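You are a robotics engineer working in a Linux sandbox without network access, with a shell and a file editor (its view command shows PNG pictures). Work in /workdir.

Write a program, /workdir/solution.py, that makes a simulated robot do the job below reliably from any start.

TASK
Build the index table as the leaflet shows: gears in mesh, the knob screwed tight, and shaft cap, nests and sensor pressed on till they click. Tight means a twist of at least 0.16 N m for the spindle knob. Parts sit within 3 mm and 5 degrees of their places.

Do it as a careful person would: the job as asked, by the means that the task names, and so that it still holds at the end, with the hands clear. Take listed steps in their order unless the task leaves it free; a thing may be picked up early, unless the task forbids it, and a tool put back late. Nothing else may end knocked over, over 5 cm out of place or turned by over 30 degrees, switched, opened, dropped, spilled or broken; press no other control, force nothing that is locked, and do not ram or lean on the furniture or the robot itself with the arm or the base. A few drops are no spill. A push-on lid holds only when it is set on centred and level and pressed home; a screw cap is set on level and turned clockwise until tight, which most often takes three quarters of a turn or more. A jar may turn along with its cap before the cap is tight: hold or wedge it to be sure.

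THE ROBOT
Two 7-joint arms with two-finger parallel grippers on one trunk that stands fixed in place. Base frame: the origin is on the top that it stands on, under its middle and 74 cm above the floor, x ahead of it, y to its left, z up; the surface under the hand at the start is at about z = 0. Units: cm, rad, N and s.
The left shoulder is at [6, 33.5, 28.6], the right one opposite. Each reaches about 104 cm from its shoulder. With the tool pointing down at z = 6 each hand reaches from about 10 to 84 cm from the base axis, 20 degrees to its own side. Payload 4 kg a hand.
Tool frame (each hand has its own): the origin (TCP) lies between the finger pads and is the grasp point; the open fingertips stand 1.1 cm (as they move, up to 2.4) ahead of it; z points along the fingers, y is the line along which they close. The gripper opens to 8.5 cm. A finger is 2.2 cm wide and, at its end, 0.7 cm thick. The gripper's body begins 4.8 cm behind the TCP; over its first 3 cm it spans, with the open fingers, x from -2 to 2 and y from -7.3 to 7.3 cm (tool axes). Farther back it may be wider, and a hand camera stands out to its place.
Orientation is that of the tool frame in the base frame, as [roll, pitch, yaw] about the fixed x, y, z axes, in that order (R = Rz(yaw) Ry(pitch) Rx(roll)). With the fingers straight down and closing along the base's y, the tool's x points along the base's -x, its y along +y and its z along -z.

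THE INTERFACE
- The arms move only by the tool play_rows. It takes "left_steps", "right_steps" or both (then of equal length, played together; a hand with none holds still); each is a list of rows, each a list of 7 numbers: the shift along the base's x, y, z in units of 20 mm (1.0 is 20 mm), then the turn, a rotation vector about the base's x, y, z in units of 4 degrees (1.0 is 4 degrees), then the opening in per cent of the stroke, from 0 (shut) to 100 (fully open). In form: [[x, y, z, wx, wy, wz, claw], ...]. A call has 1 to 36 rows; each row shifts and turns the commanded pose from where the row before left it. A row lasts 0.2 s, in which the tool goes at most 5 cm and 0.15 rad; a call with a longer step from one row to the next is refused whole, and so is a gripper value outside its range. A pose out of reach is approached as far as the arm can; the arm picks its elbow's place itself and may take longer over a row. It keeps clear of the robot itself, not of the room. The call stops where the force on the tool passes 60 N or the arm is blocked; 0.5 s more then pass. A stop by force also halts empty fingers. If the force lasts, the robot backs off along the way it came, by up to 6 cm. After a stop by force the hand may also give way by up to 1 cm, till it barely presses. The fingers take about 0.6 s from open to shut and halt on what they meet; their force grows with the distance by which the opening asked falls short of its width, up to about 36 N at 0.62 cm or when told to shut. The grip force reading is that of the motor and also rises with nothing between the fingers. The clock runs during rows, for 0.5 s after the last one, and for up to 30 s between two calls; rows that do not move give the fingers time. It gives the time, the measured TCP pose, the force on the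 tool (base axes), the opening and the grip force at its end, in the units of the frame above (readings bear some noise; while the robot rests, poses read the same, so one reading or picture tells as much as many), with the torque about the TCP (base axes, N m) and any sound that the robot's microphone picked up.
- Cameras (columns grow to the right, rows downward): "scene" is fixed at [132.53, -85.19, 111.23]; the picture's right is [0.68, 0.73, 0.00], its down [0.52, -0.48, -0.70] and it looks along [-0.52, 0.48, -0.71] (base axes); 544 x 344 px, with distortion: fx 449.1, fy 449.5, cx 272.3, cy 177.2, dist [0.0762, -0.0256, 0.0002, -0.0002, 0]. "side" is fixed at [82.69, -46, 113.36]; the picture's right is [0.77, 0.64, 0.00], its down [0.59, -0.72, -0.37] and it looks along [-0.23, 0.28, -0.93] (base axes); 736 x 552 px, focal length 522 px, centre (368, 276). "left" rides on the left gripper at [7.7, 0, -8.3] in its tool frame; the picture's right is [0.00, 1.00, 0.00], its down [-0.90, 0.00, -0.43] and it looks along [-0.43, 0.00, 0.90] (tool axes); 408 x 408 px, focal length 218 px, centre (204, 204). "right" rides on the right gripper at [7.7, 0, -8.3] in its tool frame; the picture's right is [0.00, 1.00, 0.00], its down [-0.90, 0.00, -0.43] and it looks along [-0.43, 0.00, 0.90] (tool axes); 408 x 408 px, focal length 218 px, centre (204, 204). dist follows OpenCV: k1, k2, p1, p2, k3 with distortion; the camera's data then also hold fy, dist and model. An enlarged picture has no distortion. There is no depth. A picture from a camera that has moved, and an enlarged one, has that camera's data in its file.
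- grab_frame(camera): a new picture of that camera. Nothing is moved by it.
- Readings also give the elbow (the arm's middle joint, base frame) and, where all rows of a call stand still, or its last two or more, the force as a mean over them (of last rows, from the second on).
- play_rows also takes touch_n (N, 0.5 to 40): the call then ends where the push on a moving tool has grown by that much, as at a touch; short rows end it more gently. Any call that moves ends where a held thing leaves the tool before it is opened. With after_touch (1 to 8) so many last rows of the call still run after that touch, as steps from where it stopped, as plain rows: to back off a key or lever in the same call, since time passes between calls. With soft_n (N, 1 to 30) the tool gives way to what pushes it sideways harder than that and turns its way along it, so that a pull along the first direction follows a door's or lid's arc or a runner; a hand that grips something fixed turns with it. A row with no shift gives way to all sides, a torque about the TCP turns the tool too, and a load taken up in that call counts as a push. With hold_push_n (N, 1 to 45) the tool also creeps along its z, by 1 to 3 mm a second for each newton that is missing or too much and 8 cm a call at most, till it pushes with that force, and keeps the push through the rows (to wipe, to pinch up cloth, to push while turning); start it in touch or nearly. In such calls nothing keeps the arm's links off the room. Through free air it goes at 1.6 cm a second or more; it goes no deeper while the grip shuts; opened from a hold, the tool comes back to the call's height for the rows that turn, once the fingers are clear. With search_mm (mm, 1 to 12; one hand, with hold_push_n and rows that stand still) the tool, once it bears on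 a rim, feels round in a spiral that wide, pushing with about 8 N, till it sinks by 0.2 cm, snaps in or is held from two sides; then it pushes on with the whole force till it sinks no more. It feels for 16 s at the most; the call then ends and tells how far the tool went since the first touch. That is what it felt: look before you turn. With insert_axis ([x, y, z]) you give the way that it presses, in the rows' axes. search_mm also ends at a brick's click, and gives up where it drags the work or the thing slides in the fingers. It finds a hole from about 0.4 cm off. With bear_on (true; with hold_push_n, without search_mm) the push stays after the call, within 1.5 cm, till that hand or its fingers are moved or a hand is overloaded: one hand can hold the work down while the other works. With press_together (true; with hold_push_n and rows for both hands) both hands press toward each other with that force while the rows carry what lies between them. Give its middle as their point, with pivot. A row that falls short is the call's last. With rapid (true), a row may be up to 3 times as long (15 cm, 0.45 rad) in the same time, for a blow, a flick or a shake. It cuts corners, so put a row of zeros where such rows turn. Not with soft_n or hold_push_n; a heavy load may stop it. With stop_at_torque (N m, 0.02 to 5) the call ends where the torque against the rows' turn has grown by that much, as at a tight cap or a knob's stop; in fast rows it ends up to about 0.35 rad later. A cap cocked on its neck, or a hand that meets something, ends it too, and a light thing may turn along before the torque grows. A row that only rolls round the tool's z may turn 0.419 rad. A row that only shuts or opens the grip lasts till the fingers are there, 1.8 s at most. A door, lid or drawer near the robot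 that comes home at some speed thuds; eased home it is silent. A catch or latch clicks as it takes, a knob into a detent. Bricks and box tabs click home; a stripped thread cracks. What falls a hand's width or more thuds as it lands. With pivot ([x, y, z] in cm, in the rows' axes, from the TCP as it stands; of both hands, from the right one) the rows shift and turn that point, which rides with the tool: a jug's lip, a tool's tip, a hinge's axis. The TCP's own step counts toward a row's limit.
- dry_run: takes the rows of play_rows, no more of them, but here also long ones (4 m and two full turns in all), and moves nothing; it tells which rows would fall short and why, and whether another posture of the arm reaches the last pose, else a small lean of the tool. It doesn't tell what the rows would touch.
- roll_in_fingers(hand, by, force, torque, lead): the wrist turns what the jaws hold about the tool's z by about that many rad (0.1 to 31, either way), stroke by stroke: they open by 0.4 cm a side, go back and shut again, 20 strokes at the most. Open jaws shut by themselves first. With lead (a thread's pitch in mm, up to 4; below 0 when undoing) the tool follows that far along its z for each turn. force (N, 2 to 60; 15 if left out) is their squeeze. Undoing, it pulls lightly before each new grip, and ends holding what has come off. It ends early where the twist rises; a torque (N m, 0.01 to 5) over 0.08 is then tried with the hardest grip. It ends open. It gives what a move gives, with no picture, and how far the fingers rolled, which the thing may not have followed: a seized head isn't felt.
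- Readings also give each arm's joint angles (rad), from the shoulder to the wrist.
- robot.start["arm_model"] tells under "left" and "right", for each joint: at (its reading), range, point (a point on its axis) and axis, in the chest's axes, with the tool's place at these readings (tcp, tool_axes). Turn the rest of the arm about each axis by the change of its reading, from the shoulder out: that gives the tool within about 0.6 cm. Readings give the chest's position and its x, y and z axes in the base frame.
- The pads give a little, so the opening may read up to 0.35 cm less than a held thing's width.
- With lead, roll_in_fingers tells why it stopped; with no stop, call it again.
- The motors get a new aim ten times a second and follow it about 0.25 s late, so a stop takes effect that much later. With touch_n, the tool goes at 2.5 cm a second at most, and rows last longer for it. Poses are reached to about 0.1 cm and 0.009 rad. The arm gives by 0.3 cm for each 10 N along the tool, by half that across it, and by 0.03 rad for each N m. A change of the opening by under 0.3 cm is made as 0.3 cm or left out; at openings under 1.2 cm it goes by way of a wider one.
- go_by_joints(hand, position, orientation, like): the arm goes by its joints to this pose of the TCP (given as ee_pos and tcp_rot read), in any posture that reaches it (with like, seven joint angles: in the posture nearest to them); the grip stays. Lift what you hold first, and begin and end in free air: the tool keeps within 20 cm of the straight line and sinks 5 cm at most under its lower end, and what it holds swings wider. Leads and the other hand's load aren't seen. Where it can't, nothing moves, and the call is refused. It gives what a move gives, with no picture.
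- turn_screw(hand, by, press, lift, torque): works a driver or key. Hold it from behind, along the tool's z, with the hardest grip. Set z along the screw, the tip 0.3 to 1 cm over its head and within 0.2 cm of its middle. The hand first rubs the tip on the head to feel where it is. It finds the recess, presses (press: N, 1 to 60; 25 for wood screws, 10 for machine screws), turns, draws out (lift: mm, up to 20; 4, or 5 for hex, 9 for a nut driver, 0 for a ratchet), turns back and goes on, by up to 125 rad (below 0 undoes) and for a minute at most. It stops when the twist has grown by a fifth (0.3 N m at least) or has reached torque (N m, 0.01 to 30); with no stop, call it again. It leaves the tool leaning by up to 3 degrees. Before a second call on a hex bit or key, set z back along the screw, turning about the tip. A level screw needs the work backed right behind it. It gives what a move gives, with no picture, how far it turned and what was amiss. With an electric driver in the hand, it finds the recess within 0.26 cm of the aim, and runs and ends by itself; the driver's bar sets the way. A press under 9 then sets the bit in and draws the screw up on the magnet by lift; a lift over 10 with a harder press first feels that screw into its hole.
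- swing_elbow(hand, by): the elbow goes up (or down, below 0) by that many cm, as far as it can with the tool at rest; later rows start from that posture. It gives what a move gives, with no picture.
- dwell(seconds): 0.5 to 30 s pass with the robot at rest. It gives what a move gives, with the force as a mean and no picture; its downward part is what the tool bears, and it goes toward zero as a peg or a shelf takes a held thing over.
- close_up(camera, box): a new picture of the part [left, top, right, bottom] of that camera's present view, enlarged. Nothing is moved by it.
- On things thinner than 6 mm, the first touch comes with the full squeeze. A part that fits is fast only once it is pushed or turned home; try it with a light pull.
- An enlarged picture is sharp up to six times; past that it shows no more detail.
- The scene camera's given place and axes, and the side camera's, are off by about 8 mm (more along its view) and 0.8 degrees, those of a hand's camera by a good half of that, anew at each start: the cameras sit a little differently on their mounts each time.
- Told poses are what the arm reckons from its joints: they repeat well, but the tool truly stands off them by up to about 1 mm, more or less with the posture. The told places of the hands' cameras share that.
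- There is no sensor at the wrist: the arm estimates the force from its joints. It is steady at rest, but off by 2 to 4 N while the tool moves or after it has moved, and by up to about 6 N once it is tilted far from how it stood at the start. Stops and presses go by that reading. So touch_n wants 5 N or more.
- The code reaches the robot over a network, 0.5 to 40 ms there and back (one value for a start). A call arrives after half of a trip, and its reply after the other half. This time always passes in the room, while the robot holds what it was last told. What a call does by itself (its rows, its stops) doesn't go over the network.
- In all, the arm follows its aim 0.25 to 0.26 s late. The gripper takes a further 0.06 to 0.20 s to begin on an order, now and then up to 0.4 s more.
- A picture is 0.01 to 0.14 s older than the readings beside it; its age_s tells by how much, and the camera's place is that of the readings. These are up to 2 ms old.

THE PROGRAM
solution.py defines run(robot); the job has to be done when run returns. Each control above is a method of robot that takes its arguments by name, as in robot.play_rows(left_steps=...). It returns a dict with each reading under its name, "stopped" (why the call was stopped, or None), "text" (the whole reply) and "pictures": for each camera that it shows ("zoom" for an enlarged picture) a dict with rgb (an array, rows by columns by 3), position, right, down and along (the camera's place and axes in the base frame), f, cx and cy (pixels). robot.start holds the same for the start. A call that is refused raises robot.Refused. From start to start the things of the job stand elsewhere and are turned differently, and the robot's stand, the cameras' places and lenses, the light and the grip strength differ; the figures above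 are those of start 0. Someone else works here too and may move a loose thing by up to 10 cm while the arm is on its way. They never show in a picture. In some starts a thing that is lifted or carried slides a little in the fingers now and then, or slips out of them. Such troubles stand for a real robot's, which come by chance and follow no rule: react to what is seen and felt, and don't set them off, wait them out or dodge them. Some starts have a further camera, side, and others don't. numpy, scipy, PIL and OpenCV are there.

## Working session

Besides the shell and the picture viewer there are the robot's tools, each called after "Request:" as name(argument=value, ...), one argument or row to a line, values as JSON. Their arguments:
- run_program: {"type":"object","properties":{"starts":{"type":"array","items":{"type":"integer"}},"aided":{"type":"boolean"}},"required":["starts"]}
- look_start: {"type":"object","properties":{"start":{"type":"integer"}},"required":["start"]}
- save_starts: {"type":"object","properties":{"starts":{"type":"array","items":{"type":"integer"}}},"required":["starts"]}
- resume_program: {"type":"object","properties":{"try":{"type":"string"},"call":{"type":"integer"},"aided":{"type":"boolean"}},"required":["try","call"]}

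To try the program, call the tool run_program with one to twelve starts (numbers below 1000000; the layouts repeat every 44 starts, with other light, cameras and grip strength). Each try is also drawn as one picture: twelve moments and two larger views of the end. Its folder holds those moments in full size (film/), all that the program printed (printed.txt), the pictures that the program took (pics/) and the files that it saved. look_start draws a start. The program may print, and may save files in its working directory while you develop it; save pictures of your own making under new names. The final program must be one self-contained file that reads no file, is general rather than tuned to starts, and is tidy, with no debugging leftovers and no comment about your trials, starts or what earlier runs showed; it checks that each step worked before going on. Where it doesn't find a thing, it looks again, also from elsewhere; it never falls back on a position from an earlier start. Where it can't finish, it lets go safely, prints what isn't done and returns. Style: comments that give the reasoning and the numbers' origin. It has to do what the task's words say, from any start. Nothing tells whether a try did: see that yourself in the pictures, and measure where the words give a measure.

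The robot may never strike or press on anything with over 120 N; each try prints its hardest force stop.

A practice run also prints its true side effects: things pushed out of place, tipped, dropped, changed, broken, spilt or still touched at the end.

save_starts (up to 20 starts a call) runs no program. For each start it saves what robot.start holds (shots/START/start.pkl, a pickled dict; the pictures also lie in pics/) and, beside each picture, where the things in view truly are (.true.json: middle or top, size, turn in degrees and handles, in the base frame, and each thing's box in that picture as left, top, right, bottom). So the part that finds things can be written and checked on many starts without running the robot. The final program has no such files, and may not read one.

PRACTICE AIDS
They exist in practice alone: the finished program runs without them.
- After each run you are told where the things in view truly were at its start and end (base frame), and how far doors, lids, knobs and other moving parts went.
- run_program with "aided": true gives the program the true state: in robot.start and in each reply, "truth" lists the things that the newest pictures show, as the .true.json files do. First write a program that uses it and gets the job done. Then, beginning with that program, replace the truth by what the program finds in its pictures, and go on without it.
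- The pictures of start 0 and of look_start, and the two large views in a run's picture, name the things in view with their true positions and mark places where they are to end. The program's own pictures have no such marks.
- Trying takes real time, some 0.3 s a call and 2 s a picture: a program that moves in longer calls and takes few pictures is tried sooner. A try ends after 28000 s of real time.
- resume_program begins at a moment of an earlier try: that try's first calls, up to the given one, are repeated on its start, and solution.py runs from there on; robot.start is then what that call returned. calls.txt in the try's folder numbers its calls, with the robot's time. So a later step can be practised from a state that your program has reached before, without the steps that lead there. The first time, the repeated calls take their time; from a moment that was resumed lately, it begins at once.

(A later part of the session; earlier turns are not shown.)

Request:
run_program(
  starts=[281,282,283,284,285,286,287,288,289,290,291,292],
)

```text
start 281: the program ran to its end; ended at 808 s after 330 calls; force stops 0; side effects: none; picture: runs/038_start281/film.png
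truly, at the start (base frame, cm): bearing middle [22.5, -5.6, 0.5], turned -61.0 degrees; large gear middle [13.6, -19.0, 2.6], turned -30.0 degrees; small gear middle [30.2, -2.6, 0.7], turned -165.0 degrees; index disc middle [48.7, 24.3, 1.2], turned 87.0 degrees; collar middle [8.5, -6.8, 0.5], turned -45.0 degrees; shaft cap middle [13.1, 30.4, 0.7], turned -152.0 degrees; spindle knob middle [24.4, 30.5, 1.0], turned 28.0 degrees; position sensor middle [16.8, -0.4, 2.3], turned 136.0 degrees; workpiece nest middle [42.2, 7.6, 0.9], turned -138.0 degrees; workpiece nest middle [41.1, 43.7, 0.9], turned 92.0 degrees; workpiece nest middle [30.2, 33.9, 0.9], turned 6.0 degrees; workpiece nest middle [43.4, 52.9, 0.9], turned -73.0 degrees; leaflet middle [46.8, -12.2, 13.3], turned -135.0 degrees
truly, at the end (base frame, cm): bearing middle [29.0, 16.3, 3.5], turned -18.0 degrees; large gear middle [29.0, 16.3, 6.6], turned -46.0 degrees; small gear middle [23.8, 11.1, 4.5], turned 148.0 degrees; index disc middle [29.0, 16.2, 8.2], turned 45.0 degrees; collar middle [29.0, 16.3, 9.8], turned -12.0 degrees; shaft cap middle [23.8, 11.1, 6.0], turned -47.0 degrees; spindle knob middle [29.0, 16.3, 11.5], turned 114.0 degrees; position sensor middle [30.1, 25.8, 5.9], turned 158.0 degrees; workpiece nest middle [25.2, 12.5, 8.7], turned -160.0 degrees; workpiece nest middle [32.7, 12.5, 8.7], turned 38.0 degrees; workpiece nest middle [25.2, 20.0, 8.7], turned 38.0 degrees; workpiece nest middle [32.7, 20.0, 8.7], turned -95.0 degrees
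The index table is built.

start 282: the program ran to its end; ended at 836 s after 360 calls; force stops 0; side effects: none; picture: runs/038_start282/film.png
truly, at the start (base frame, cm): bearing middle [17.3, -26.3, 0.5], turned -65.0 degrees; large gear middle [59.7, -34.9, 2.6], turned 76.0 degrees; small gear middle [50.9, -48.6, 0.7], turned 30.0 degrees; index disc middle [17.9, 13.1, 1.2], turned -65.0 degrees; collar middle [41.5, -12.4, 0.5], turned -143.0 degrees; shaft cap middle [42.4, -44.1, 0.7], turned -60.0 degrees; spindle knob middle [33.9, -45.7, 1.0], turned 11.0 degrees; position sensor middle [49.5, -28.5, 2.3], turned -131.0 degrees; workpiece nest middle [34.1, 0.2, 0.9], turned 152.0 degrees; workpiece nest middle [6.9, -9.5, 0.9], turned 109.0 degrees; workpiece nest middle [9.8, -23.0, 0.9], turned 160.0 degrees; workpiece nest middle [21.4, -6.9, 0.9], turned -87.0 degrees; leaflet middle [59.6, -5.7, 13.3], turned -44.0 degrees
truly, at the end (base frame, cm): bearing middle [33.3, -20.5, 3.5], turned 106.0 degrees; large gear middle [33.2, -20.5, 6.6], turned 136.0 degrees; small gear middle [38.5, -25.7, 4.5], turned 3.0 degrees; index disc middle [33.2, -20.5, 8.2], turned -136.0 degrees; collar middle [33.2, -20.5, 9.8], turned -151.0 degrees; shaft cap middle [38.4, -25.7, 6.0], turned -30.0 degrees; spindle knob middle [33.2, -20.5, 11.5], turned 64.0 degrees; position sensor middle [23.7, -19.4, 5.9], turned 64.0 degrees; workpiece nest middle [37.0, -16.8, 8.7], turned -180.0 degrees; workpiece nest middle [29.5, -16.7, 8.7], turned 138.0 degrees; workpiece nest middle [29.4, -24.1, 8.7], turned -8.0 degrees; workpiece nest middle [36.9, -24.3, 8.7], turned 159.0 degrees; leaflet middle [59.6, -5.7, 13.3], turned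 -44.0 degrees
Note: the left arm was stopped on its way: stopped (left hand): the held thing left the tool; the commanded pose is now the measured one.
The index table is built.

start 283: the program ran to its end; ended at 780 s after 335 calls; force stops 0; side effects: none; picture: runs/038_start283/film.png
truly, at the start (base frame, cm): bearing middle [41.5, -38.1, 0.5], turned 0.0 degrees; large gear middle [61.2, -36.8, 2.6], turned 170.0 degrees; small gear middle [60.6, -53.0, 0.7], turned 38.0 degrees; index disc middle [20.9, 3.7, 1.2], turned 148.0 degrees; collar middle [38.7, -44.4, 0.5], turned 167.0 degrees; shaft cap middle [22.7, -23.9, 0.7], turned -69.0 degrees; spindle knob middle [25.8, -52.1, 1.0], turned 30.0 degrees; position sensor middle [48.0, -45.4, 2.3], turned 152.0 degrees; workpiece nest middle [11.4, -8.5, 0.9], turned -33.0 degrees; workpiece nest middle [10.6, 13.9, 0.9], turned 112.0 degrees; workpiece nest middle [7.7, -19.2, 0.9], turned -34.0 degrees; workpiece nest middle [19.3, -33.9, 0.9], turned 56.0 degrees; leaflet middle [58.6, -5.5, 13.3], turned -47.0 degrees
truly, at the end (base frame, cm): bearing middle [33.2, -20.5, 3.5], turned 93.0 degrees; large gear middle [33.3, -20.5, 6.6], turned -134.0 degrees; small gear middle [38.5, -25.7, 4.5], turned 1.0 degrees; index disc middle [33.3, -20.5, 8.2], turned 135.0 degrees; collar middle [33.2, -20.5, 9.8], turned -143.0 degrees; shaft cap middle [38.4, -25.7, 6.0], turned 6.0 degrees; spindle knob middle [33.2, -20.5, 11.5], turned 98.0 degrees; position sensor middle [23.7, -19.4, 5.9], turned -35.0 degrees; workpiece nest middle [37.0, -16.7, 8.7], turned -47.0 degrees; workpiece nest middle [37.1, -24.2, 8.7], turned 45.0 degrees; workpiece nest middle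 [29.5, -16.8, 8.7], turned -125.0 degrees; workpiece nest middle [29.6, -24.3, 8.7], turned -42.0 degrees; leaflet middle [58.6, -5.5, 13.3], turned -47.0 degrees
Note: the shaft cap has to be taken another way.
Note: no arm can take the shaft cap.
The index table is built.

start 284: the program ran to its end; ended at 713 s after 288 calls; force stops 0; side effects: none; picture: runs/038_start284/film.png
truly, at the start (base frame, cm): bearing middle [44.7, 13.8, 0.5], turned 128.0 degrees; large gear middle [13.4, -13.8, 2.6], turned 169.0 degrees; small gear middle [-0.5, -9.6, 0.7], turned -131.0 degrees; index disc middle [55.8, 35.0, 1.2], turned -121.0 degrees; collar middle [29.0, 7.2, 0.5], turned -64.0 degrees; shaft cap middle [17.9, 9.2, 0.7], turned -67.0 degrees; spindle knob middle [11.1, 7.4, 1.0], turned 57.0 degrees; position sensor middle [29.4, -1.4, 2.3], turned -121.0 degrees; workpiece nest middle [46.1, 50.8, 0.9], turned 40.0 degrees; workpiece nest middle [32.6, 39.9, 0.9], turned 169.0 degrees; workpiece nest middle [59.6, 50.2, 0.9], turned -163.0 degrees; workpiece nest middle [73.4, 40.9, 0.9], turned -28.0 degrees; leaflet middle [54.0, -0.3, 13.3], turned -128.0 degrees
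truly, at the end (base frame, cm): bearing middle [36.0, 23.3, 3.5], turned 106.0 degrees; large gear middle [36.1, 23.3, 6.6], turned -135.0 degrees; small gear middle [30.9, 18.2, 4.5], turned 20.0 degrees; index disc middle [36.1, 23.3, 8.2], turned -135.0 degrees; collar middle [36.0, 23.3, 9.8], turned 41.0 degrees; shaft cap middle [30.9, 18.2, 6.0], turned -67.0 degrees; spindle knob middle [36.1, 23.3, 11.5], turned 41.0 degrees; position sensor middle [37.1, 32.9, 5.9], turned 14.0 degrees; workpiece nest middle [32.3, 19.6, 8.7], turned 24.0 degrees; workpiece nest middle [32.3, 27.1, 8.7], turned 177.0 degrees; workpiece nest middle [39.8, 19.6, 8.7], turned 159.0 degrees; workpiece nest middle [39.8, 27.1, 8.7], turned -27.0 degrees
The index table is built.

start 285: the program ran to its end; ended at 752 s after 328 calls; force stops 0; side effects: none; picture: runs/038_start285/film.png
truly, at the start (base frame, cm): bearing middle [35.2, -11.3, 0.5], turned 89.0 degrees; large gear middle [17.5, -16.6, 2.6], turned -3.0 degrees; small gear middle [22.7, 24.3, 0.7], turned -74.0 degrees; index disc middle [54.4, 38.1, 1.2], turned -139.0 degrees; collar middle [27.1, 6.7, 0.5], turned 108.0 degrees; shaft cap middle [20.7, 9.9, 0.7], turned -154.0 degrees; spindle knob middle [31.9, 2.9, 1.0], turned -112.0 degrees; position sensor middle [14.9, -0.1, 2.3], turned 142.0 degrees; workpiece nest middle [69.5, 45.7, 0.9], turned -83.0 degrees; workpiece nest middle [21.4, 33.2, 0.9], turned 102.0 degrees; workpiece nest middle [73.4, 52.9, 0.9], turned -133.0 degrees; workpiece nest middle [42.7, 61.7, 0.9], turned 37.0 degrees; leaflet middle [58.3, 2.6, 13.3], turned -134.0 degrees
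truly, at the end (base frame, cm): bearing middle [36.1, 23.4, 3.5], turned -179.0 degrees; large gear middle [36.1, 23.4, 6.6], turned 44.0 degrees; small gear middle [30.9, 18.2, 4.5], turned -160.0 degrees; index disc middle [36.1, 23.3, 8.2], turned -136.0 degrees; collar middle [36.1, 23.3, 9.8], turned 153.0 degrees; shaft cap middle [30.9, 18.2, 6.0], turned -136.0 degrees; spindle knob middle [36.1, 23.3, 11.5], turned -51.0 degrees; position sensor middle [37.1, 32.9, 5.9], turned -113.0 degrees; workpiece nest middle [39.8, 19.5, 8.7], turned -123.0 degrees; workpiece nest middle [32.4, 27.1, 8.7], turned 126.0 degrees; workpiece nest middle [39.9, 27.0, 8.7], turned -141.0 degrees; workpiece nest middle [32.3, 19.6, 8.7], turned 6.0 degrees
Note: the left hand was stopped on its way up.
Note: the bearing slipped out.
Note: the left hand was stopped on its way up.
Note: the fingers didn't get the collar.
The index table is built.

start 286: the program ran to its end; ended at 845 s after 364 calls; force stops 0; side effects: none; picture: runs/038_start286/film.png
truly, at the start (base frame, cm): bearing middle [16.5, -12.1, 0.5], turned 128.0 degrees; large gear middle [64.6, -36.4, 2.6], turned 96.0 degrees; small gear middle [44.8, -46.6, 0.7], turned 103.0 degrees; index disc middle [24.9, 0.0, 1.2], turned -39.0 degrees; collar middle [27.6, -38.7, 0.5], turned 25.0 degrees; shaft cap middle [51.0, -52.9, 0.7], turned 26.0 degrees; spindle knob middle [44.0, -35.0, 1.0], turned 57.0 degrees; position sensor middle [48.6, -25.1, 2.3], turned 110.0 degrees; workpiece nest middle [7.0, 20.0, 0.9], turned 40.0 degrees; workpiece nest middle [11.8, -23.3, 0.9], turned -158.0 degrees; workpiece nest middle [1.5, 12.1, 0.9], turned 122.0 degrees; workpiece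 nest middle [5.1, -12.6, 0.9], turned -100.0 degrees; leaflet middle [54.9, 2.3, 13.3], turned -49.0 degrees
truly, at the end (base frame, cm): bearing middle [33.2, -20.5, 3.5], turned 138.0 degrees; large gear middle [33.3, -20.5, 6.6], turned 136.0 degrees; small gear middle [38.4, -25.7, 4.5], turned 83.0 degrees; index disc middle [33.3, -20.5, 8.2], turned -44.0 degrees; collar middle [33.2, -20.5, 9.8], turned -29.0 degrees; shaft cap middle [38.4, -25.7, 6.0], turned 64.0 degrees; spindle knob middle [33.2, -20.5, 11.5], turned 129.0 degrees; position sensor middle [23.7, -19.4, 5.9], turned -55.0 degrees; workpiece nest middle [29.5, -16.8, 8.7], turned 78.0 degrees; workpiece nest middle [29.6, -24.3, 8.7], turned 59.0 degrees; workpiece nest middle [37.1, -24.2, 8.7], turned 17.0 degrees; workpiece nest middle [37.0, -16.8, 8.7], turned -105.0 degrees; leaflet middle [54.9, 2.3, 13.3], turned -49.0 degrees
Note: the hand was stopped at the nest.
Note: the nest isn't where it was.
The index table is built.

start 287: the program ran to its end; ended at 826 s after 381 calls; force stops 0; side effects: none; picture: runs/038_start287/film.png
truly, at the start (base frame, cm): bearing middle [36.2, -15.6, 0.5], turned 93.0 degrees; large gear middle [51.4, -7.6, 2.6], turned 106.0 degrees; small gear middle [27.2, -5.2, 0.7], turned 175.0 degrees; index disc middle [35.1, 49.0, 1.2], turned -93.0 degrees; collar middle [17.8, -19.1, 0.5], turned -101.0 degrees; shaft cap middle [14.5, 2.9, 0.7], turned 82.0 degrees; spindle knob middle [19.9, -2.6, 1.0], turned 114.0 degrees; position sensor middle [35.1, -29.9, 2.3], turned 31.0 degrees; workpiece nest middle [6.3, 48.7, 0.9], turned -103.0 degrees; workpiece nest middle [16.9, 32.1, 0.9], turned 93.0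 degrees; workpiece nest middle [16.1, 51.8, 0.9], turned 37.0 degrees; workpiece nest middle [25.5, 61.2, 0.9], turned -11.0 degrees; leaflet middle [56.2, 25.5, 13.3], turned -92.0 degrees
truly, at the end (base frame, cm): bearing middle [29.0, 22.0, 3.5], turned 134.0 degrees; large gear middle [29.0, 22.0, 6.6], turned 89.0 degrees; small gear middle [29.0, 14.6, 4.5], turned 145.0 degrees; index disc middle [29.0, 21.9, 8.2], turned -179.0 degrees; collar middle [29.0, 22.0, 9.8], turned -57.0 degrees; shaft cap middle [29.0, 14.7, 6.0], turned 104.0 degrees; spindle knob middle [29.0, 22.0, 11.5], turned 171.0 degrees; position sensor middle [23.0, 29.5, 5.9], turned 143.0 degrees; workpiece nest middle [28.9, 27.2, 8.7], turned 161.0 degrees; workpiece nest middle [23.7, 21.9, 8.7], turned 73.0 degrees; workpiece nest middle [34.3, 22.0, 8.7], turned -64.0 degrees; workpiece nest middle [29.1, 16.7, 8.7], turned -116.0 degrees
Note: the large gear has to be taken another way.
Note: the left hand was stopped on its way up.
Note: the left arm was stopped on its way: stopped (left hand): the held thing left the tool; the commanded pose is now the measured one.
Note: the left arm was stopped on its way: stopped (left hand): the held thing left the tool; the commanded pose is now the measured one.
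The index table is built.

start 288: the program ran to its end; ended at 840 s after 374 calls; force stops 0; side effects: none; picture: runs/038_start288/film.png
truly, at the start (base frame, cm): bearing middle [75.2, -2.3, 0.5], turned -174.0 degrees; large gear middle [91.6, -5.5, 2.6], turned 61.0 degrees; small gear middle [54.6, 6.6, 0.7], turned -136.0 degrees; index disc middle [29.4, 2.3, 1.2], turned 111.0 degrees; collar middle [73.6, -18.1, 0.5], turned 95.0 degrees; shaft cap middle [79.9, 8.0, 0.7], turned 157.0 degrees; spindle knob middle [67.5, 6.1, 1.0], turned -141.0 degrees; position sensor middle [75.0, -27.7, 2.3], turned 137.0 degrees; workpiece nest middle [18.7, -24.1, 0.9], turned -64.0 degrees; workpiece nest middle [21.2, -13.3, 0.9], turned 15.0 degrees; workpiece nest middle [35.4, -32.9, 0.9], turned -65.0 degrees; workpiece nest middle [12.5, 11.1, 0.9], turned 169.0 degrees; leaflet middle [57.0, 26.6, 13.3], turned -3.0 degrees
truly, at the end (base frame, cm): bearing middle [53.0, -6.0, 3.5], turned 177.0 degrees; large gear middle [53.0, -6.0, 6.6], turned -2.0 degrees; small gear middle [60.3, -6.0, 4.5], turned -93.0 degrees; index disc middle [53.0, -6.0, 8.2], turned 90.0 degrees; collar middle [53.0, -6.0, 9.8], turned 112.0 degrees; shaft cap middle [60.3, -6.0, 6.0], turned 135.0 degrees; spindle knob middle [53.0, -6.0, 11.5], turned 156.0 degrees; position sensor middle [45.5, -12.0, 5.9], turned 168.0 degrees; workpiece nest middle [53.0, -11.3, 8.7], turned -51.0 degrees; workpiece nest middle [58.3, -6.0, 8.7], turned 53.0 degrees; workpiece nest middle [47.7, -6.0, 8.7], turned -27.0 degrees; workpiece nest middle [53.0, -0.7, 8.7], turned 139.0 degrees; leaflet middle [57.0, 26.6, 13.3], turned -3.0 degrees
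Note: the fingers didn't get the large gear.
The index table is built.

start 289: the program ran to its end; ended at 1027 s after 421 calls; force stops 0; side effects: none; picture: runs/038_start289/film.png
truly, at the start (base frame, cm): bearing middle [35.1, 5.5, 0.5], turned -82.0 degrees; large gear middle [20.6, -13.1, 2.6], turned 145.0 degrees; small gear middle [27.3, -31.2, 0.7], turned -172.0 degrees; index disc middle [21.9, 36.0, 1.2], turned -88.0 degrees; collar middle [7.9, -24.0, 0.5], turned -64.0 degrees; shaft cap middle [36.0, -4.5, 0.7], turned 169.0 degrees; spindle knob middle [14.6, -27.0, 1.0], turned 148.0 degrees; position sensor middle [13.0, -1.9, 2.3], turned -11.0 degrees; workpiece nest middle [33.9, 37.7, 0.9], turned -7.0 degrees; workpiece nest middle [3.7, 14.9, 0.9], turned -81.0 degrees; workpiece nest middle [33.9, 24.8, 0.9], turned -22.0 degrees; workpiece nest middle [-3.7, 33.8, 0.9], turned -138.0 degrees; leaflet middle [51.4, 5.6, 13.3], turned -93.0 degrees
truly, at the end (base frame, cm): bearing middle [19.0, 12.0, 3.5], turned -14.0 degrees; large gear middle [19.0, 12.0, 6.6], turned 180.0 degrees; small gear middle [19.0, 4.6, 4.5], turned 166.0 degrees; index disc middle [19.1, 12.0, 8.2], turned -90.0 degrees; collar middle [19.1, 12.0, 9.8], turned -107.0 degrees; shaft cap middle [19.0, 4.7, 6.0], turned 153.0 degrees; spindle knob middle [19.0, 12.0, 11.5], turned 83.0 degrees; position sensor middle [13.0, 19.5, 5.9], turned -63.0 degrees; workpiece nest middle [19.1, 17.3, 8.7], turned 32.0 degrees; workpiece nest middle [24.4, 11.9, 8.7], turned 172.0 degrees; workpiece nest middle [19.0, 6.7, 8.7], turned -15.0 degrees; workpiece nest middle [13.8, 12.0, 8.7], turned -168.0 degrees
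Note: the position sensor has to be taken another way.
Note: no arm can take the position sensor.
Note: the left arm finds no free way.
The index table is built.

start 290: the program ran to its end; ended at 770 s after 321 calls; force stops 0; side effects: none; picture: runs/038_start290/film.png
truly, at the start (base frame, cm): bearing middle [42.9, 8.1, 0.5], turned 79.0 degrees; large gear middle [38.4, -14.5, 2.6], turned 48.0 degrees; small gear middle [8.7, 22.5, 0.7], turned -60.0 degrees; index disc middle [36.2, 42.6, 1.2], turned -117.0 degrees; collar middle [35.2, 2.8, 0.5], turned 133.0 degrees; shaft cap middle [25.9, -23.5, 0.7], turned 105.0 degrees; spindle knob middle [15.4, -18.9, 1.0], turned -73.0 degrees; position sensor middle [23.8, -6.6, 2.3], turned -70.0 degrees; workpiece nest middle [16.7, 15.8, 0.9], turned -76.0 degrees; workpiece nest middle [15.8, 43.5, 0.9], turned 69.0 degrees; workpiece nest middle [18.1, 63.4, 0.9], turned -94.0 degrees; workpiece nest middle [32.9, 63.6, 0.9], turned -112.0 degrees; leaflet middle [60.4, 14.8, 13.3], turned -86.0 degrees
truly, at the end (base frame, cm): bearing middle [29.0, 22.0, 3.5], turned 109.0 degrees; large gear middle [29.0, 22.0, 6.6], turned 88.0 degrees; small gear middle [29.0, 14.7, 4.5], turned 91.0 degrees; index disc middle [29.1, 22.0, 8.2], turned 179.0 degrees; collar middle [29.0, 22.0, 9.8], turned 163.0 degrees; spindle knob middle [29.0, 22.0, 11.5], turned -43.0 degrees; position sensor middle [23.0, 29.5, 5.9], turned -4.0 degrees; workpiece nest middle [29.2, 27.3, 8.7], turned 170.0 degrees; workpiece nest middle [23.8, 22.1, 8.7], turned -21.0 degrees; workpiece nest middle [34.4, 21.9, 8.7], turned 174.0 degrees; workpiece nest middle [29.0, 16.7, 8.7], turned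 142.0 degrees
The index table is built.

start 291: the program ran to its end; ended at 815 s after 337 calls; force stops 0; side effects: none; picture: runs/038_start291/film.png
truly, at the start (base frame, cm): bearing middle [76.8, -11.3, 0.5], turned 8.0 degrees; large gear middle [94.6, -7.8, 2.6], turned -163.0 degrees; small gear middle [75.3, 6.0, 0.7], turned -58.0 degrees; index disc middle [34.6, 2.4, 1.2], turned 151.0 degrees; collar middle [53.3, 6.9, 0.5], turned 71.0 degrees; shaft cap middle [69.9, 6.5, 0.7], turned 92.0 degrees; spindle knob middle [62.6, -18.1, 1.0], turned -93.0 degrees; position sensor middle [74.3, -20.3, 2.3], turned 70.0 degrees; workpiece nest middle [48.2, -22.7, 0.9], turned 94.0 degrees; workpiece nest middle [35.9, -28.7, 0.9], turned 146.0 degrees; workpiece nest middle [39.2, -14.4, 0.9], turned -48.0 degrees; workpiece nest middle [25.3, -22.2, 0.9], turned 152.0 degrees; leaflet middle [51.2, 26.8, 13.3], turned 2.0 degrees
truly, at the end (base frame, cm): bearing middle [53.0, -6.0, 3.5], turned 19.0 degrees; large gear middle [53.0, -6.0, 6.6], turned -179.0 degrees; small gear middle [60.4, -6.0, 4.5], turned 43.0 degrees; index disc middle [53.1, -6.0, 8.2], turned 179.0 degrees; collar middle [53.0, -6.0, 9.8], turned 85.0 degrees; shaft cap middle [60.3, -6.0, 6.0], turned 55.0 degrees; spindle knob middle [53.0, -6.0, 11.5], turned -153.0 degrees; position sensor middle [45.5, -12.0, 5.9], turned 100.0 degrees; workpiece nest middle [58.4, -6.0, 8.7], turned 109.0 degrees; workpiece nest middle [53.1, -0.7, 8.7], turned -168.0 degrees; workpiece nest middle [47.8, -5.9, 8.7], turned -43.0 degrees; workpiece nest middle [53.0, -11.3, 8.7], turned 161.0 degrees; leaflet middle [51.2, 26.8, 13.3], turned 2.0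 degrees
The index table is built.

start 292: the program ran to its end; ended at 829 s after 360 calls; force stops 0; side effects: none; picture: runs/038_start292/film.png
truly, at the start (base frame, cm): bearing middle [21.8, -40.4, 0.5], turned 173.0 degrees; large gear middle [55.8, -35.9, 2.6], turned -100.0 degrees; small gear middle [21.4, -26.0, 0.7], turned 77.0 degrees; index disc middle [23.4, 1.2, 1.2], turned -129.0 degrees; collar middle [53.4, -22.0, 0.5], turned -116.0 degrees; shaft cap middle [45.8, -43.4, 0.7], turned -104.0 degrees; spindle knob middle [70.9, -42.6, 1.0], turned 40.0 degrees; position sensor middle [56.2, -54.9, 2.3], turned 127.0 degrees; workpiece nest middle [14.2, 9.7, 0.9], turned -79.0 degrees; workpiece nest middle [6.5, -14.2, 0.9], turned -39.0 degrees; workpiece nest middle [13.9, -9.2, 0.9], turned 177.0 degrees; workpiece nest middle [8.8, 4.5, 0.9], turned 35.0 degrees; leaflet middle [56.1, 0.2, 13.3], turned -37.0 degrees
truly, at the end (base frame, cm): bearing middle [33.2, -20.5, 3.5], turned -134.0 degrees; large gear middle [33.3, -20.5, 6.6], turned -45.0 degrees; small gear middle [38.4, -25.7, 4.5], turned -18.0 degrees; index disc middle [33.3, -20.5, 8.2], turned -136.0 degrees; collar middle [33.2, -20.5, 9.8], turned -72.0 degrees; shaft cap middle [38.4, -25.7, 6.0], turned -74.0 degrees; spindle knob middle [33.2, -20.5, 11.5], turned 71.0 degrees; position sensor middle [23.7, -19.4, 5.9], turned -53.0 degrees; workpiece nest middle [37.0, -24.3, 8.7], turned -170.0 degrees; workpiece nest middle [29.6, -16.7, 8.7], turned -71.0 degrees; workpiece nest middle [37.1, -16.8, 8.7], turned 170.0 degrees; workpiece nest middle [29.5, -24.2, 8.7], turned 11.0 degrees; leaflet middle [56.1, 0.2, 13.3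], turned -37.0 degrees
Note: the left hand was stopped on its way up.
The index table is built.
```

```bash
cd /workdir; ls runs/038_start290 runs/038_start290/film; cat runs/038_start290/printed.txt | tail -5; grep -c "" runs/038_start290/calls.txt; head -5 runs/038_start290/calls.txt; for s in 281 282 283 284 285 286 287 288 289 290 291 292; do echo "== $s"; grep -n -i "left the tool\|thud\|crack" runs/038_start$s/calls.txt | cut -c1-260 | head; done; cat src/40_arm.py
```

```text
runs/038_start290:
calls.txt
film
film.png
pics
printed.txt
solution.py

runs/038_start290/film:
00_0s.png
01_43s.png
02_76s.png
03_98s.png
04_127s.png
05_160s.png
06_206s.png
07_261s.png
08_327s.png
09_510s.png
10_633s.png
11_770s.png
The index table is built.
321
1 16.4 s go_by_joints
2 18.2 s go_by_joints
3 18.2 s close_up
4 19.4 s close_up
5 26.7 s go_by_joints
== 281
== 282
== 283
== 284
== 285
== 286
== 287
== 288
== 289
== 290
== 291
== 292
# ---------------------------------------------------------------- the bench and the arms

TALLEST = 5.2       # no loose part, seen or not, is taller
HOVER = 9.0         # the hand travels at least so far above where it takes a part
HAND_ROOM, LINK_ROOM = 2.5, 0.8     # kept free on the way; the balls round the links are generous already
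SWIVEL = 2.3        # with the last joint turned further, the arm swings its elbow out to spare it
PAST_TRUNK = 1.9    # with the first joint turned further inward, the arm has to get round the trunk's pole
GUARD = 0.9         # the robot's own guard keeps all but the pads this much farther off the arms' columns


class Bench:
    """What stands where."""

    def __init__(self, plate, leaflet):
        self.plate, self.leaflet, self.loose = plate, leaflet, []
        self.filled = []        # the seats that have their part
        self.turn = 0.0         # of the table, from the plate's axes
        self.wanted = None      # the kind that is next; only that is looked for lying any way up
        self.squeeze = 0.0      # by how much the hand may cut into the balls round it, which are up to 0.6 too wide

    @property
    def parts(self):
        return self.loose + [Part(seat.kind, self.plate * seat.pose(self.turn)) for seat in self.filled]

    def tops(self, near):
        """The flat tops that a part can have fallen on near a point, each as its middle and the
        radius that it lies within. The arm may go on for 20 before it notices the loss.
        A nest's own rim would pass for the knob."""
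        under = [part for part in self.parts if not part.tilt and (self.wanted, part.kind) != (KNOB, NEST)]
        tops = [(part.pose(part.kind.body[0][1] * UP), part.kind.radius) for part in under]
        tops += [(self.plate(foot), 3.5) for foot in PLATE_FEET]
        tops.append((self.plate((*PLATE_CORNERS.mean(0), PLATE_TOP)), 13.0))
        return [(middle, radius) for middle, radius in tops if norm((middle - near)[:2]) < radius + 20]

    def missing(self, kinds):
        known = [part.kind for part in self.parts]
        return any(known.count(kind) < kind.count for kind in kinds)

    def loose_of(self, kind):
        """One that has fallen on to the machine is in the way, so it alone is given."""
        parts = [part for part in self.loose if part.kind is kind]
        return [part for part in parts if part.spot[2] > PLATE_TOP - 0.5] or parts

    def forget(self, part):
        self.loose = [other for other in self.loose if other is not part]

    def solids(self):
        return [placed_solid(s, self.plate) for s in PLATE_SOLIDS + WALLS] + [placed_solid(LEAFLET_SOLID, self.leaflet)]

    def distance(self, points, gripped=None):
        """From the points to the nearest thing on the bench, or to a wall. What of a gripped part
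        and of the post in it fits between the fingers doesn't count."""
        posts = [(*self.plate((x, y, 0))[:2], radius, top) for x, y, radius, top in PLATE_POSTS]
        posts = np.array(posts + [post for part in self.parts for post in part.posts()])
        if gripped:
            wide = posts[:, 2] > gripped.kind.width / 2 + 0.15
            posts = posts[(wide & (not gripped.tilt)) | (norm(posts[:, :2] - gripped.middle[:2]) > 0.5)]
        aside = norm(points[..., None, :2] - posts[:, :2]) - posts[:, 2]
        above = points[..., 2:] - posts[:, 3]
        nearest = np.hypot(np.maximum(aside, 0), np.maximum(above, 0)).min(-1)
        for solid in self.solids():
            nearest = np.minimum(nearest, (points @ solid[:, :3].T - solid[:, 3]).max(-1))
        return nearest

    def inset(self, points):
        """How far the points lie inside the bench's outline."""
        local = self.plate.inverse()(points)[..., :2]
        return np.minimum(local - BENCH_LOW, BENCH_HIGH - local).min(-1)


def between(balls, others):
    """The least distance of each ball from the other balls."""
    centres = balls[..., :3]
    squared = (centres ** 2).sum(-1)[..., None] - 2 * centres @ others[:, :3].T + (others[:, :3] ** 2).sum(-1)
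    return (np.sqrt(np.maximum(squared, 0)) - balls[..., 3:] - others[:, 3]).min(-1)


@dataclass
class Stand:
    """A tool pose to work at, and the step from it back into free air."""
    pose: Pose
    rise: np.ndarray

    def backed(self, share=1.0):
        return self.pose.moved(share * self.rise)


class Link:
    """The robot's controls, and the newest readings that they gave."""

    def __init__(self, robot):
        self.robot, self.now, self.snaps = robot, robot.start, 0

    def call(self, control, **arguments):
        try:
            self.now = {**self.now, **getattr(self.robot, control)(**arguments)}
        except self.robot.Refused as refusal:
            raise Refusal(f"{control} was refused: {refusal}") from None
        self.snaps += bool(re.search("heard:.*(snap|click)", self.now["text"]))
        if "out of reach" in self.now["text"]:
            self.now["stopped"] = self.now["stopped"] or "out of reach"
        return self.now


class Arm:
    def __init__(self, link, side):
        self.link, self.side, self.chain = link, side, Chain(link.now, side)
        self.bench = self.other = None
        self.aim, self.opening = self.pose, FULL_GAP        # as last ordered
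        self.held = None                # a part, with its pose in the tool's frame
        self.mount = np.zeros(6)        # the correction of the camera's told place
        self.plate = None               # the plate as this arm measured it
        self.bench_tint = self.rest = None
        self.stand = None               # where it is at work, if not in free air
        self.failures = []              # tool poses at which it was stopped or got nowhere

    def reading(self, name):
        return np.array(self.link.now[f"{self.side}_{name}"], float)

    @property
    def pose(self):
        return Pose(self.reading("ee_pos"), Rotation.from_euler("xyz", self.reading("tcp_rot")).as_matrix())

    @property
    def joints(self):
        return self.reading("joint angles")

    @property
    def gap(self):
        return float(self.reading("finger_gap"))

    def holds(self):
        """The pads give by up to 0.35, so a held part reads that much narrower at most."""
        return -0.6 < self.gap - self.held.width < 0.4

    def in_tool(self):
        return np.vstack([hand_balls(self.gap)] + ([self.held.balls()] if self.held else []))

    def balls(self):
        return self.chain.balls(self.joints, self.in_tool())[0]

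    def balls_at_rest(self):
        if self.rest is None:
            return self.balls()[:COLUMN]
        return self.chain.balls(self.chain.inverse(self.rest.at, self.rest.axes)[0], hand_balls(FULL_GAP)[:12])[0]

    # -------- what is in reach

    def clearance(self, joints, in_tool, floor, gripped=None, other=None):
        """For each set of joints the least room round the hand, and that round the arm's links.
        Unless its balls are given, the other arm is taken to be at rest."""
        other = self.other.balls_at_rest() if other is None else other
        others, rooms = np.vstack([TRUNK, other[COLUMN:]]), []
        for batch in np.array_split(joints, len(joints) // 100 + 1):
            balls = self.chain.balls(batch, in_tool)
            room = np.minimum(self.bench.distance(balls[..., :3], gripped), balls[..., 2] - floor) - balls[..., 3]
            columns = between(balls, other[:COLUMN])
            own = between(balls[:, FOREARM:], balls[0, :COLUMN - 1])
            columns[:, FOREARM:] = np.minimum(columns[:, FOREARM:], own)
            room = np.minimum(room, np.minimum(between(balls, others), columns - GUARD * (balls[..., 3] > 1)) - 0.5)
            rooms.append(np.c_[room[:, WRIST:].min(1), room[:, COLUMN:WRIST].min(1)])
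        return np.vstack(rooms)

    def rate(self, places, axes, rises, gaps, gripped=None):
        """How good it is to work at each of these tool poses, coming straight from its rise, with
        the fingers at any of the gaps: the room, less a cost for strained joints and for an earlier
        failure there; -inf if it can't, or has failed there twice."""
        places, axes, rises = np.broadcast_arrays(*(np.reshape(each, (-1, 3, width))
                                                    for each, width in ((places, 1), (axes, 3), (rises, 1))))
        failed = np.zeros(len(places))
        for pose in self.failures:
            failed += (norm(places[..., 0] - pose.at) < 2) & ((axes * pose.axes).sum((1, 2)) > 1 + 2 * np.cos(0.4))
        worth, live = np.full(len(places), -np.inf), np.flatnonzero(failed < 2)
        hand = np.vstack([hand_balls(gap) for gap in gaps])
        room, strain = np.full(len(places), 2.5), np.zeros(len(places))
        for share in (0, 1, 0.15, 0.4, 0.7) if rises.any() else (0,):
            if not len(live):
                return worth
            joints, fine = self.chain.inverse((places + share * rises)[live, :, 0], axes[live])
            fine &= np.abs(joints[:, 6]) < SWIVEL
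            live, joints = live[fine], joints[fine]
            if len(live):
                # The fingertips may go down to the bench; all else keeps off it.
                free = self.clearance(joints, hand, -2.0, gripped)
                low = (self.chain.balls(joints, hand_balls(gaps[-1])[:12]) @ (0, 0, 1, -1))[:, COLUMN:].min(1)
                room[live] = np.minimum(room[live], free.min(1))
                # Strained are a straight elbow, a joint near its end, and an arm swung round behind the trunk.
                tight = [0.7 - joints[:, 3], 0.4 - self.chain.slack(joints), np.abs(joints[:, 0]) - PAST_TRUNK]
                strain[live] = np.maximum(strain[live], 3 * np.maximum(tight, 0).sum(0) + 0.1 * joints[:, 6] ** 2)
                live = live[(free + self.bench.squeeze > (0.1, LINK_ROOM)).all(1) & (low > 0.3)]
        worth[live] = (room - strain - 2 * failed)[live]
        return worth

    # -------- moving

    def play(self, poses, **options):
        """One row to each pose; gives why the move was stopped, if it was. Rows count from the
        ordered pose, so that is kept track of; where the tool gave way or stopped, it is read."""
        rows, last = [], self.aim
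        for pose in poses:
            turn = Rotation.from_matrix(pose.axes @ last.axes.T).as_rotvec()
            rows.append([*map(float, (pose.at - last.at) / 2), *map(float, np.degrees(turn) / 4),
                         float(100 * self.opening / FULL_GAP)])
            last = pose
        stopped = self.link.call("play_rows", **{f"{self.side}_steps": rows}, **options)["stopped"]
        self.aim = self.pose if stopped or "hold_push_n" in options else last
        return stopped

    def line(self, goal, step=3.0, **options):
        shift, turn = goal.at - self.aim.at, Rotation.from_matrix(goal.axes @ self.aim.axes.T).as_rotvec()
        count = min(int(max(norm(shift) / step, norm(turn) / 0.13)) + 1, 36)
        return self.play([self.aim.moved(shift * k / count, turn * k / count) for k in range(1, count + 1)], **options)

    def set_gap(self, gap):
        self.opening = min(gap, FULL_GAP)
        self.play([self.aim])

    def sweep(self, a, b):
        """Postures along the straight way between two, so close that no ball can skip a thing."""
        return np.linspace(a, b, int(np.abs(b - a) @ (25, 25, 15, 20, 10, 10, 4)) + 2)

    def route(self, goal):
        """Postures that lead to the goal with room all round: straight, or else through a web of
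        random postures whose legs are tested only when the shortest way wants them."""
        ends, random = np.array([self.joints, goal]), np.random.default_rng(0)
        room = partial(self.clearance, in_tool=self.in_tool(), floor=TALLEST, other=self.other.balls())
        at_ends = room(ends) - 0.3

        def clear(joints):
            """An end may be cramped; the room asked for grows with the way from it."""
            away = np.abs(joints[:, None] - ends)[..., :6].max(-1, keepdims=True)
            return (room(joints) > np.minimum((at_ends + growth * away).min(1), (HAND_ROOM, LINK_ROOM))).all(1)

        for count, growth in ((0, 6), (150, 6), (400, 3), (900, 0)):
            nodes = np.vstack([ends, self.waypoints(ends, count, random)])
            nodes = nodes[clear(nodes)]
            free = lru_cache(None)(lambda a, b: clear(self.sweep(nodes[a], nodes[b])).all())
            if free(0, 1):
                return [goal]
            # Long legs cost extra, as they are seldom free; starting and stopping costs as much as 0.3 rad.
            moves = np.abs(nodes[:, None] - nodes)[..., :6].max(-1)
            cost = 0.3 + moves + 0.5 * moves ** 2
            for _ in range(count):
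                before, way = dijkstra(cost, indices=1, return_predecessors=True)[1], [0]
                while before[way[-1]] >= 0:
                    way.append(before[way[-1]])
                if way[-1] != 1:
                    break
                blocked = next((leg for leg in zip(way, way[1:]) if not free(*leg)), None)
                if not blocked:
                    short = [0]
                    while short[-1] != 1:
                        short.append(next(k for k in way[::-1] if free(short[-1], k)))
                    return nodes[short[1:]]
                cost[blocked] = cost[blocked[::-1]] = np.inf
        raise Cramped(f"the {self.side} arm finds no free way")

    def waypoints(self, ends, count, random):
        """Random postures near or between the ends, and folded ones with the fingers down, which
        pass over the leaflet and stay off the walls."""
        nodes = ends[0] + np.clip(random.uniform(-0.5, 1.5, (count, 1)), 0, 1) * (ends[1] - ends[0])
        spread = random.uniform(0.1, 0.7, (count, 1)) * (0.8, 0.7, 0, 0.8, 0.3, 0.6, 0.3)
        nodes += spread * random.normal(size=(count, 7))
        folded = nodes[::2]
        folded[:, 1], folded[:, 3] = random.uniform((-0.6, 0.8), (0.6, 2.3), (len(folded), 2)).T
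        folded[:, 4], folded[:, 5] = 0.3 * folded[:, 4], np.pi - folded[:, 1] - folded[:, 3]
        usable = (self.chain.slack(nodes) > 0.15) & (nodes[:, 3] > 0.5) & (np.abs(nodes[:, 6]) < SWIVEL)
        usable &= np.abs(nodes[:, 5]) > 0.4     # it isn't to halt with two of the wrist's axes in line
        return nodes[usable] * (1, 1, 0, 1, 1, 1, 1)

    def swing(self, joints, splits=3):
        """Straight to a posture. Where that would bow out by 20 or sink by 5, the robot takes a way
        of its own, whatever stands there; so a wide arc is made in parts, as is a refused move."""
        way = np.linspace(self.joints, joints, 11)
        places, axes = self.chain.forward(way)
        bow = norm(places - np.linspace(places[0], places[-1], len(way))).max()
        if bow < 14 and places[:, 2].min() > places[[0, -1], 2].min() - 3:
            try:
                reply = self.link.call("go_by_joints", hand=self.side, position=places[-1].tolist(),
                                       orientation=Rotation.from_matrix(axes[-1]).as_euler("xyz").tolist(),
                                       like=joints.tolist())
            except Refusal:
                if not splits:
                    raise
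                splits -= 1
            else:
                self.aim = self.pose
                if reply["stopped"]:
                    raise Trouble(f"the {self.side} arm was stopped on its way: {reply['stopped']}")
                return
        # It halts near the middle, but not with two of the wrist's axes in line.
        self.swing(max(way[[5, 4, 6, 3, 7]], key=lambda posture: min(abs(posture[5]), 0.3)), splits)
        self.swing(joints, splits)

    def travel(self, goal):
        """To a tool pose in free air. It goes by joints, since rows let the elbow wander."""
        joints, fine = self.chain.inverse(goal.at, goal.axes)
        if not fine[0]:
            raise Cramped(f"the {self.side} arm can't reach there")
        for posture in self.route(joints[0]):
            self.swing(posture)

    def approach(self, stand):
        try:
            self.travel(stand.backed())
        except Cramped:
            self.failures += [stand.pose] * 2
            raise
        self.stand = stand

    def fail(self, trouble):
        """Gives up at this stand, which makes others more likely to be chosen."""
        self.failures.append(self.stand.pose)
        raise Trouble(trouble)

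    def back_out(self):
        """Back into free air, in the line along which it came."""
        if self.stand:
            rise = self.stand.rise
            if self.line(self.aim.moved(rise * (self.stand.backed().at[2] - self.aim.at[2]) / rise[2]), 2.0):
                raise Trouble(f"the {self.side} hand was stopped on its way up")
            self.stand = None

    def choose_rest(self):
        """Folded up beside its own column, where it is least in the other arm's way."""
        headings, heights = grid(span(2.6, 0.2), (24, 38, 46)).T
        places = self.chain.shoulder * (1, 1, 0) + np.c_[30 * np.cos(headings), 30 * np.sin(headings), heights]
        axes = fingers_down(headings + np.pi)
        joints, fine = self.chain.inverse(places, axes)
        lack = np.maximum((HAND_ROOM + 1, LINK_ROOM) - self.clearance(joints, hand_balls(FULL_GAP), TALLEST), 0)
        outward = np.sign(self.chain.shoulder[1]) * 1.2
        best = np.argmin(np.where(fine, np.abs(headings - outward) + 0.01 * heights + 10 * lack.sum(1), np.inf))
        self.rest = Pose(places[best], axes[best])

    def park(self):
        if norm(self.pose.at - self.rest.at) > 2:
            self.travel(self.rest)

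    # -------- looking

    def camera(self, pose=None):
        return (pose or self.pose) * CAMERA

    def view(self, picture):
        hidden = [TRUNK + (0, 0, 0, 0.5), self.other.balls() + (0, 0, 0, 0.5),
                  self.chain.balls(self.joints, hand_balls(self.gap))[0]]
        return View(picture, self.mount, np.vstack(hidden), self.bench.solids(), self.bench_tint)

    def look(self):
        return self.view(self.link.call("grab_frame", camera=self.side)["pictures"][self.side])

    def zoom(self, point, radius):
        """An enlarged picture of what lies within the radius of a point."""
        wide = self.link.robot.start["pictures"][self.side]
        size, local = len(wide["rgb"]), self.camera().inverse()(point)
        depth = max(local[2], 1.0)
        half = np.clip(wide["f"] * radius / depth, size / 12, size / 2)     # sharp up to six times
        middle = np.clip(local[:2] / depth * wide["f"] + (wide["cx"], wide["cy"]), half, size - half)
        corners = [int(round(value)) for value in (*(middle - half), *(middle + half))]
        return self.view(self.link.call("close_up", camera=self.side, box=corners)["pictures"]["zoom"])
```

View /workdir/runs/038_start290/film.png

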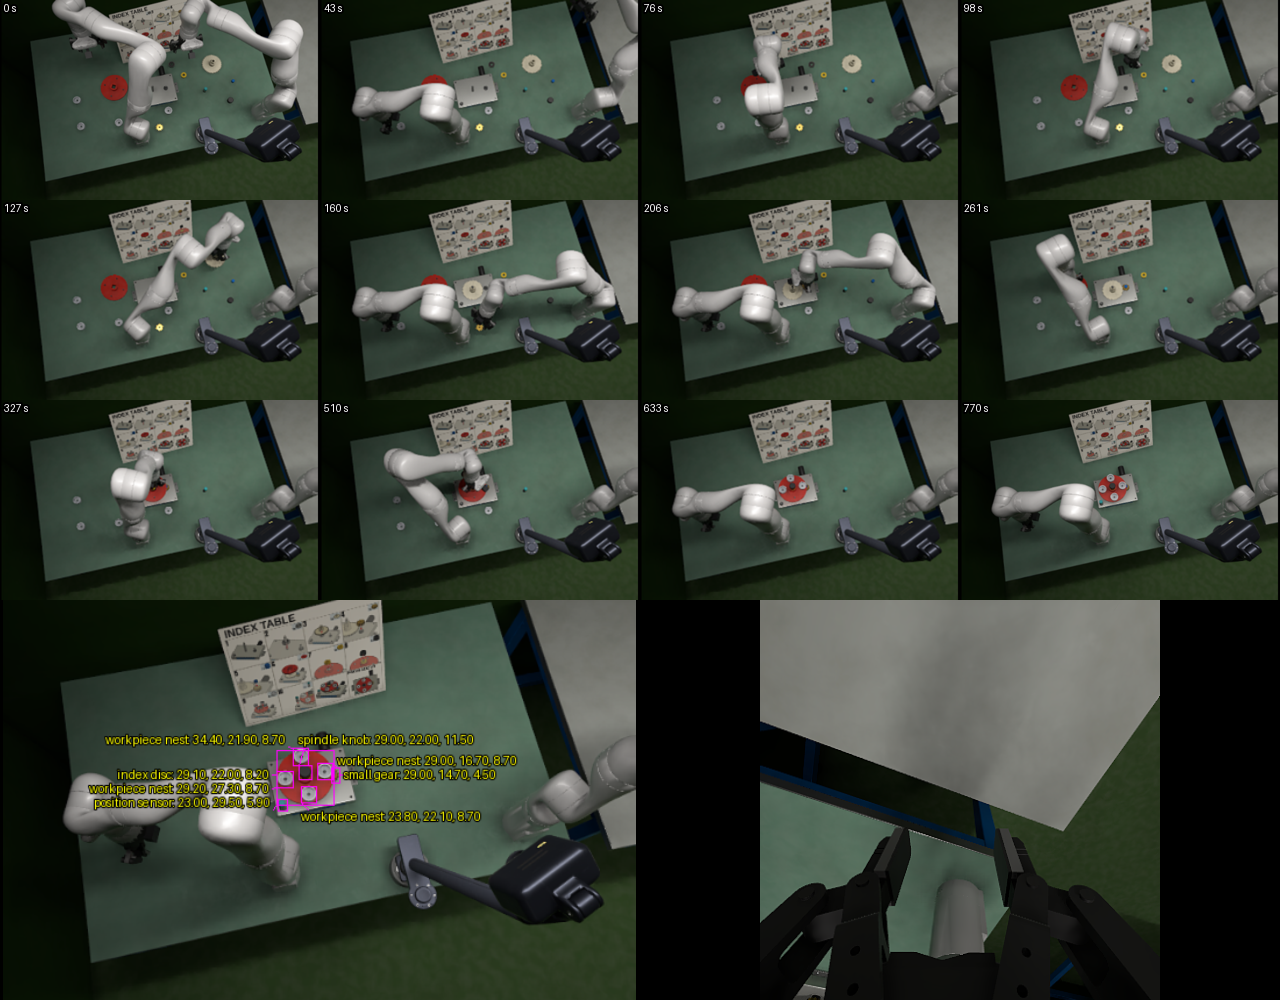

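```bash
cd /workdir && ls runs/038_start290/pics | grep png | tail -30 | tr '\n' ' '; cat dev/pm.py; sed -n 1,5p runs/038_start285/calls.txt; grep -n "stopped\|heard" runs/038_start285/calls.txt | cut -c1-200 | head -30
```

```text
254_zoom.png 260_right.png 261_zoom.png 268_zoom.png 270_zoom.png 278_zoom.png 279_zoom.png 285_left.png 286_zoom.png 302_right.png 303_zoom.png 309_zoom.png 311_zoom.png 320_zoom.png 321_zoom.png 322_zoom.png 323_zoom.png 324_zoom.png 325_zoom.png 326_zoom.png 327_zoom.png 328_zoom.png 329_zoom.png 332_right.png 333_zoom.png 340_zoom.png 349_zoom.png 350_zoom.png 351_zoom.png 360_zoom.png """pm.py cols size RUN:name ... -> dev/a.png (from pics/)"""
import sys,cv2,glob,numpy as np
cols,S=int(sys.argv[1]),int(sys.argv[2]); ims=[]
for a in sys.argv[3:]:
    run,ns=a.split(':')
    lo,hi=(ns.split('-')*2)[:2]
    for f in sorted(glob.glob('/workdir/runs/%s/pics/*.png'%run)):
        n=int(f.split('/')[-1].split('_')[0])
        if int(lo)<=n<=int(hi):
            im=cv2.resize((255*(cv2.imread(f)/255)**.6).astype(np.uint8),(S,S),interpolation=cv2.INTER_AREA)
            cv2.putText(im,run[-3:]+':'+f.split('/')[-1][:-4],(3,14),0,.5,(0,255,255),1); ims.append(im)
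while len(ims)%cols: ims.append(0*ims[0])
cv2.imwrite('/workdir/dev/a.png',np.vstack([np.hstack(ims[i:i+cols]) for i in range(0,len(ims),cols)]))
1 17.4 s go_by_joints
2 19.6 s go_by_joints
3 19.6 s close_up
4 20.6 s close_up
5 27.9 s go_by_joints
```

```bash
cd /workdir && python dev/pm.py 4 300 038_start290:320-322 038_start290:349-360; ls runs/038_start285/pics | grep png | head -70 | tr '\n' ' '
```

```text
000_left.png 000_right.png 000_scene.png 000_side.png 004_zoom.png 005_zoom.png 008_zoom.png 009_zoom.png 012_zoom.png 013_zoom.png 015_zoom.png 016_zoom.png 024_zoom.png 025_zoom.png 028_zoom.png 029_zoom.png 032_zoom.png 033_zoom.png 035_zoom.png 036_zoom.png 037_left.png 038_zoom.png 039_zoom.png 040_zoom.png 042_zoom.png 043_zoom.png 045_left.png 046_zoom.png 047_zoom.png 049_zoom.png 051_left.png 052_zoom.png 053_zoom.png 054_zoom.png 055_zoom.png 056_zoom.png 062_left.png 063_zoom.png 071_left.png 072_zoom.png 076_left.png 077_zoom.png 085_zoom.png 092_zoom.png 096_left.png 097_zoom.png 104_zoom.png 111_zoom.png 112_zoom.png 120_right.png 121_zoom.png 129_zoom.png 135_zoom.png 136_zoom.png 139_right.png 140_zoom.png 141_zoom.png 148_zoom.png 156_zoom.png 157_zoom.png 164_left.png 165_zoom.png 173_left.png 174_zoom.png 177_left.png 178_zoom.png 186_zoom.png 192_zoom.png 193_zoom.png 196_left.png 
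```

View /workdir/dev/a.png

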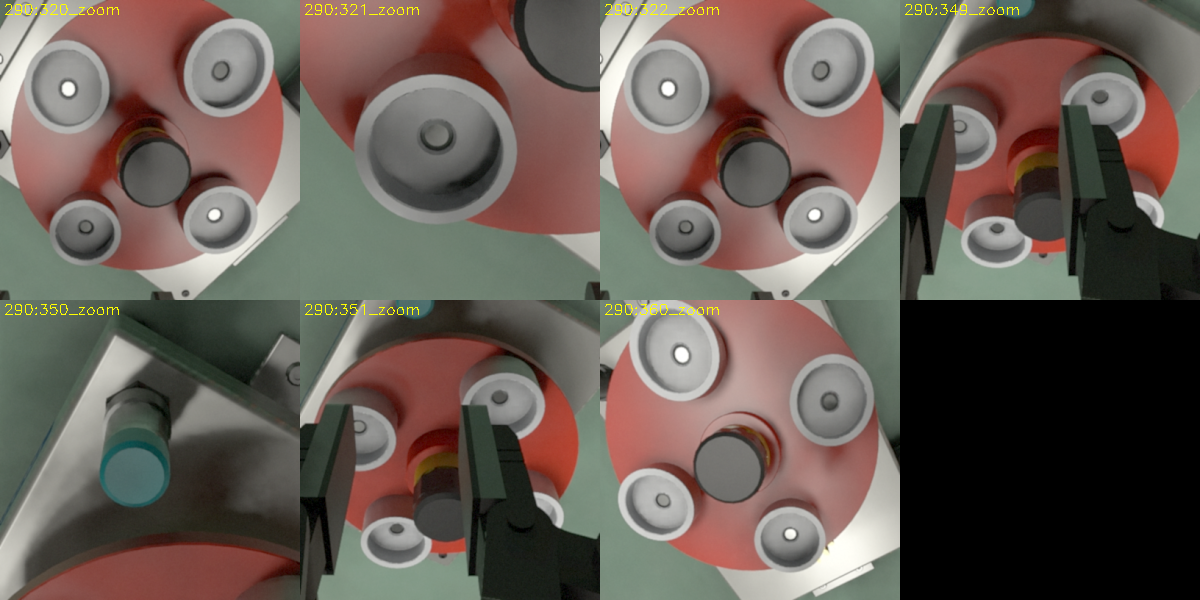

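```bash
cd /workdir && ls runs/038_start290/pics | grep png | sed -n 40,75p | tr '\n' ' '; python dev/pm.py 5 256 038_start290:112-165
```

```text
076_left.png 077_zoom.png 084_zoom.png 091_zoom.png 092_zoom.png 099_right.png 100_zoom.png 114_right.png 115_zoom.png 122_zoom.png 128_zoom.png 129_zoom.png 136_left.png 137_zoom.png 144_zoom.png 151_zoom.png 152_zoom.png 155_left.png 156_zoom.png 164_zoom.png 170_zoom.png 171_zoom.png 174_left.png 175_zoom.png 182_zoom.png 188_zoom.png 189_zoom.png 193_left.png 194_zoom.png 200_zoom.png 212_zoom.png 213_zoom.png 216_left.png 217_zoom.png 222_zoom.png 224_zoom.png 
```

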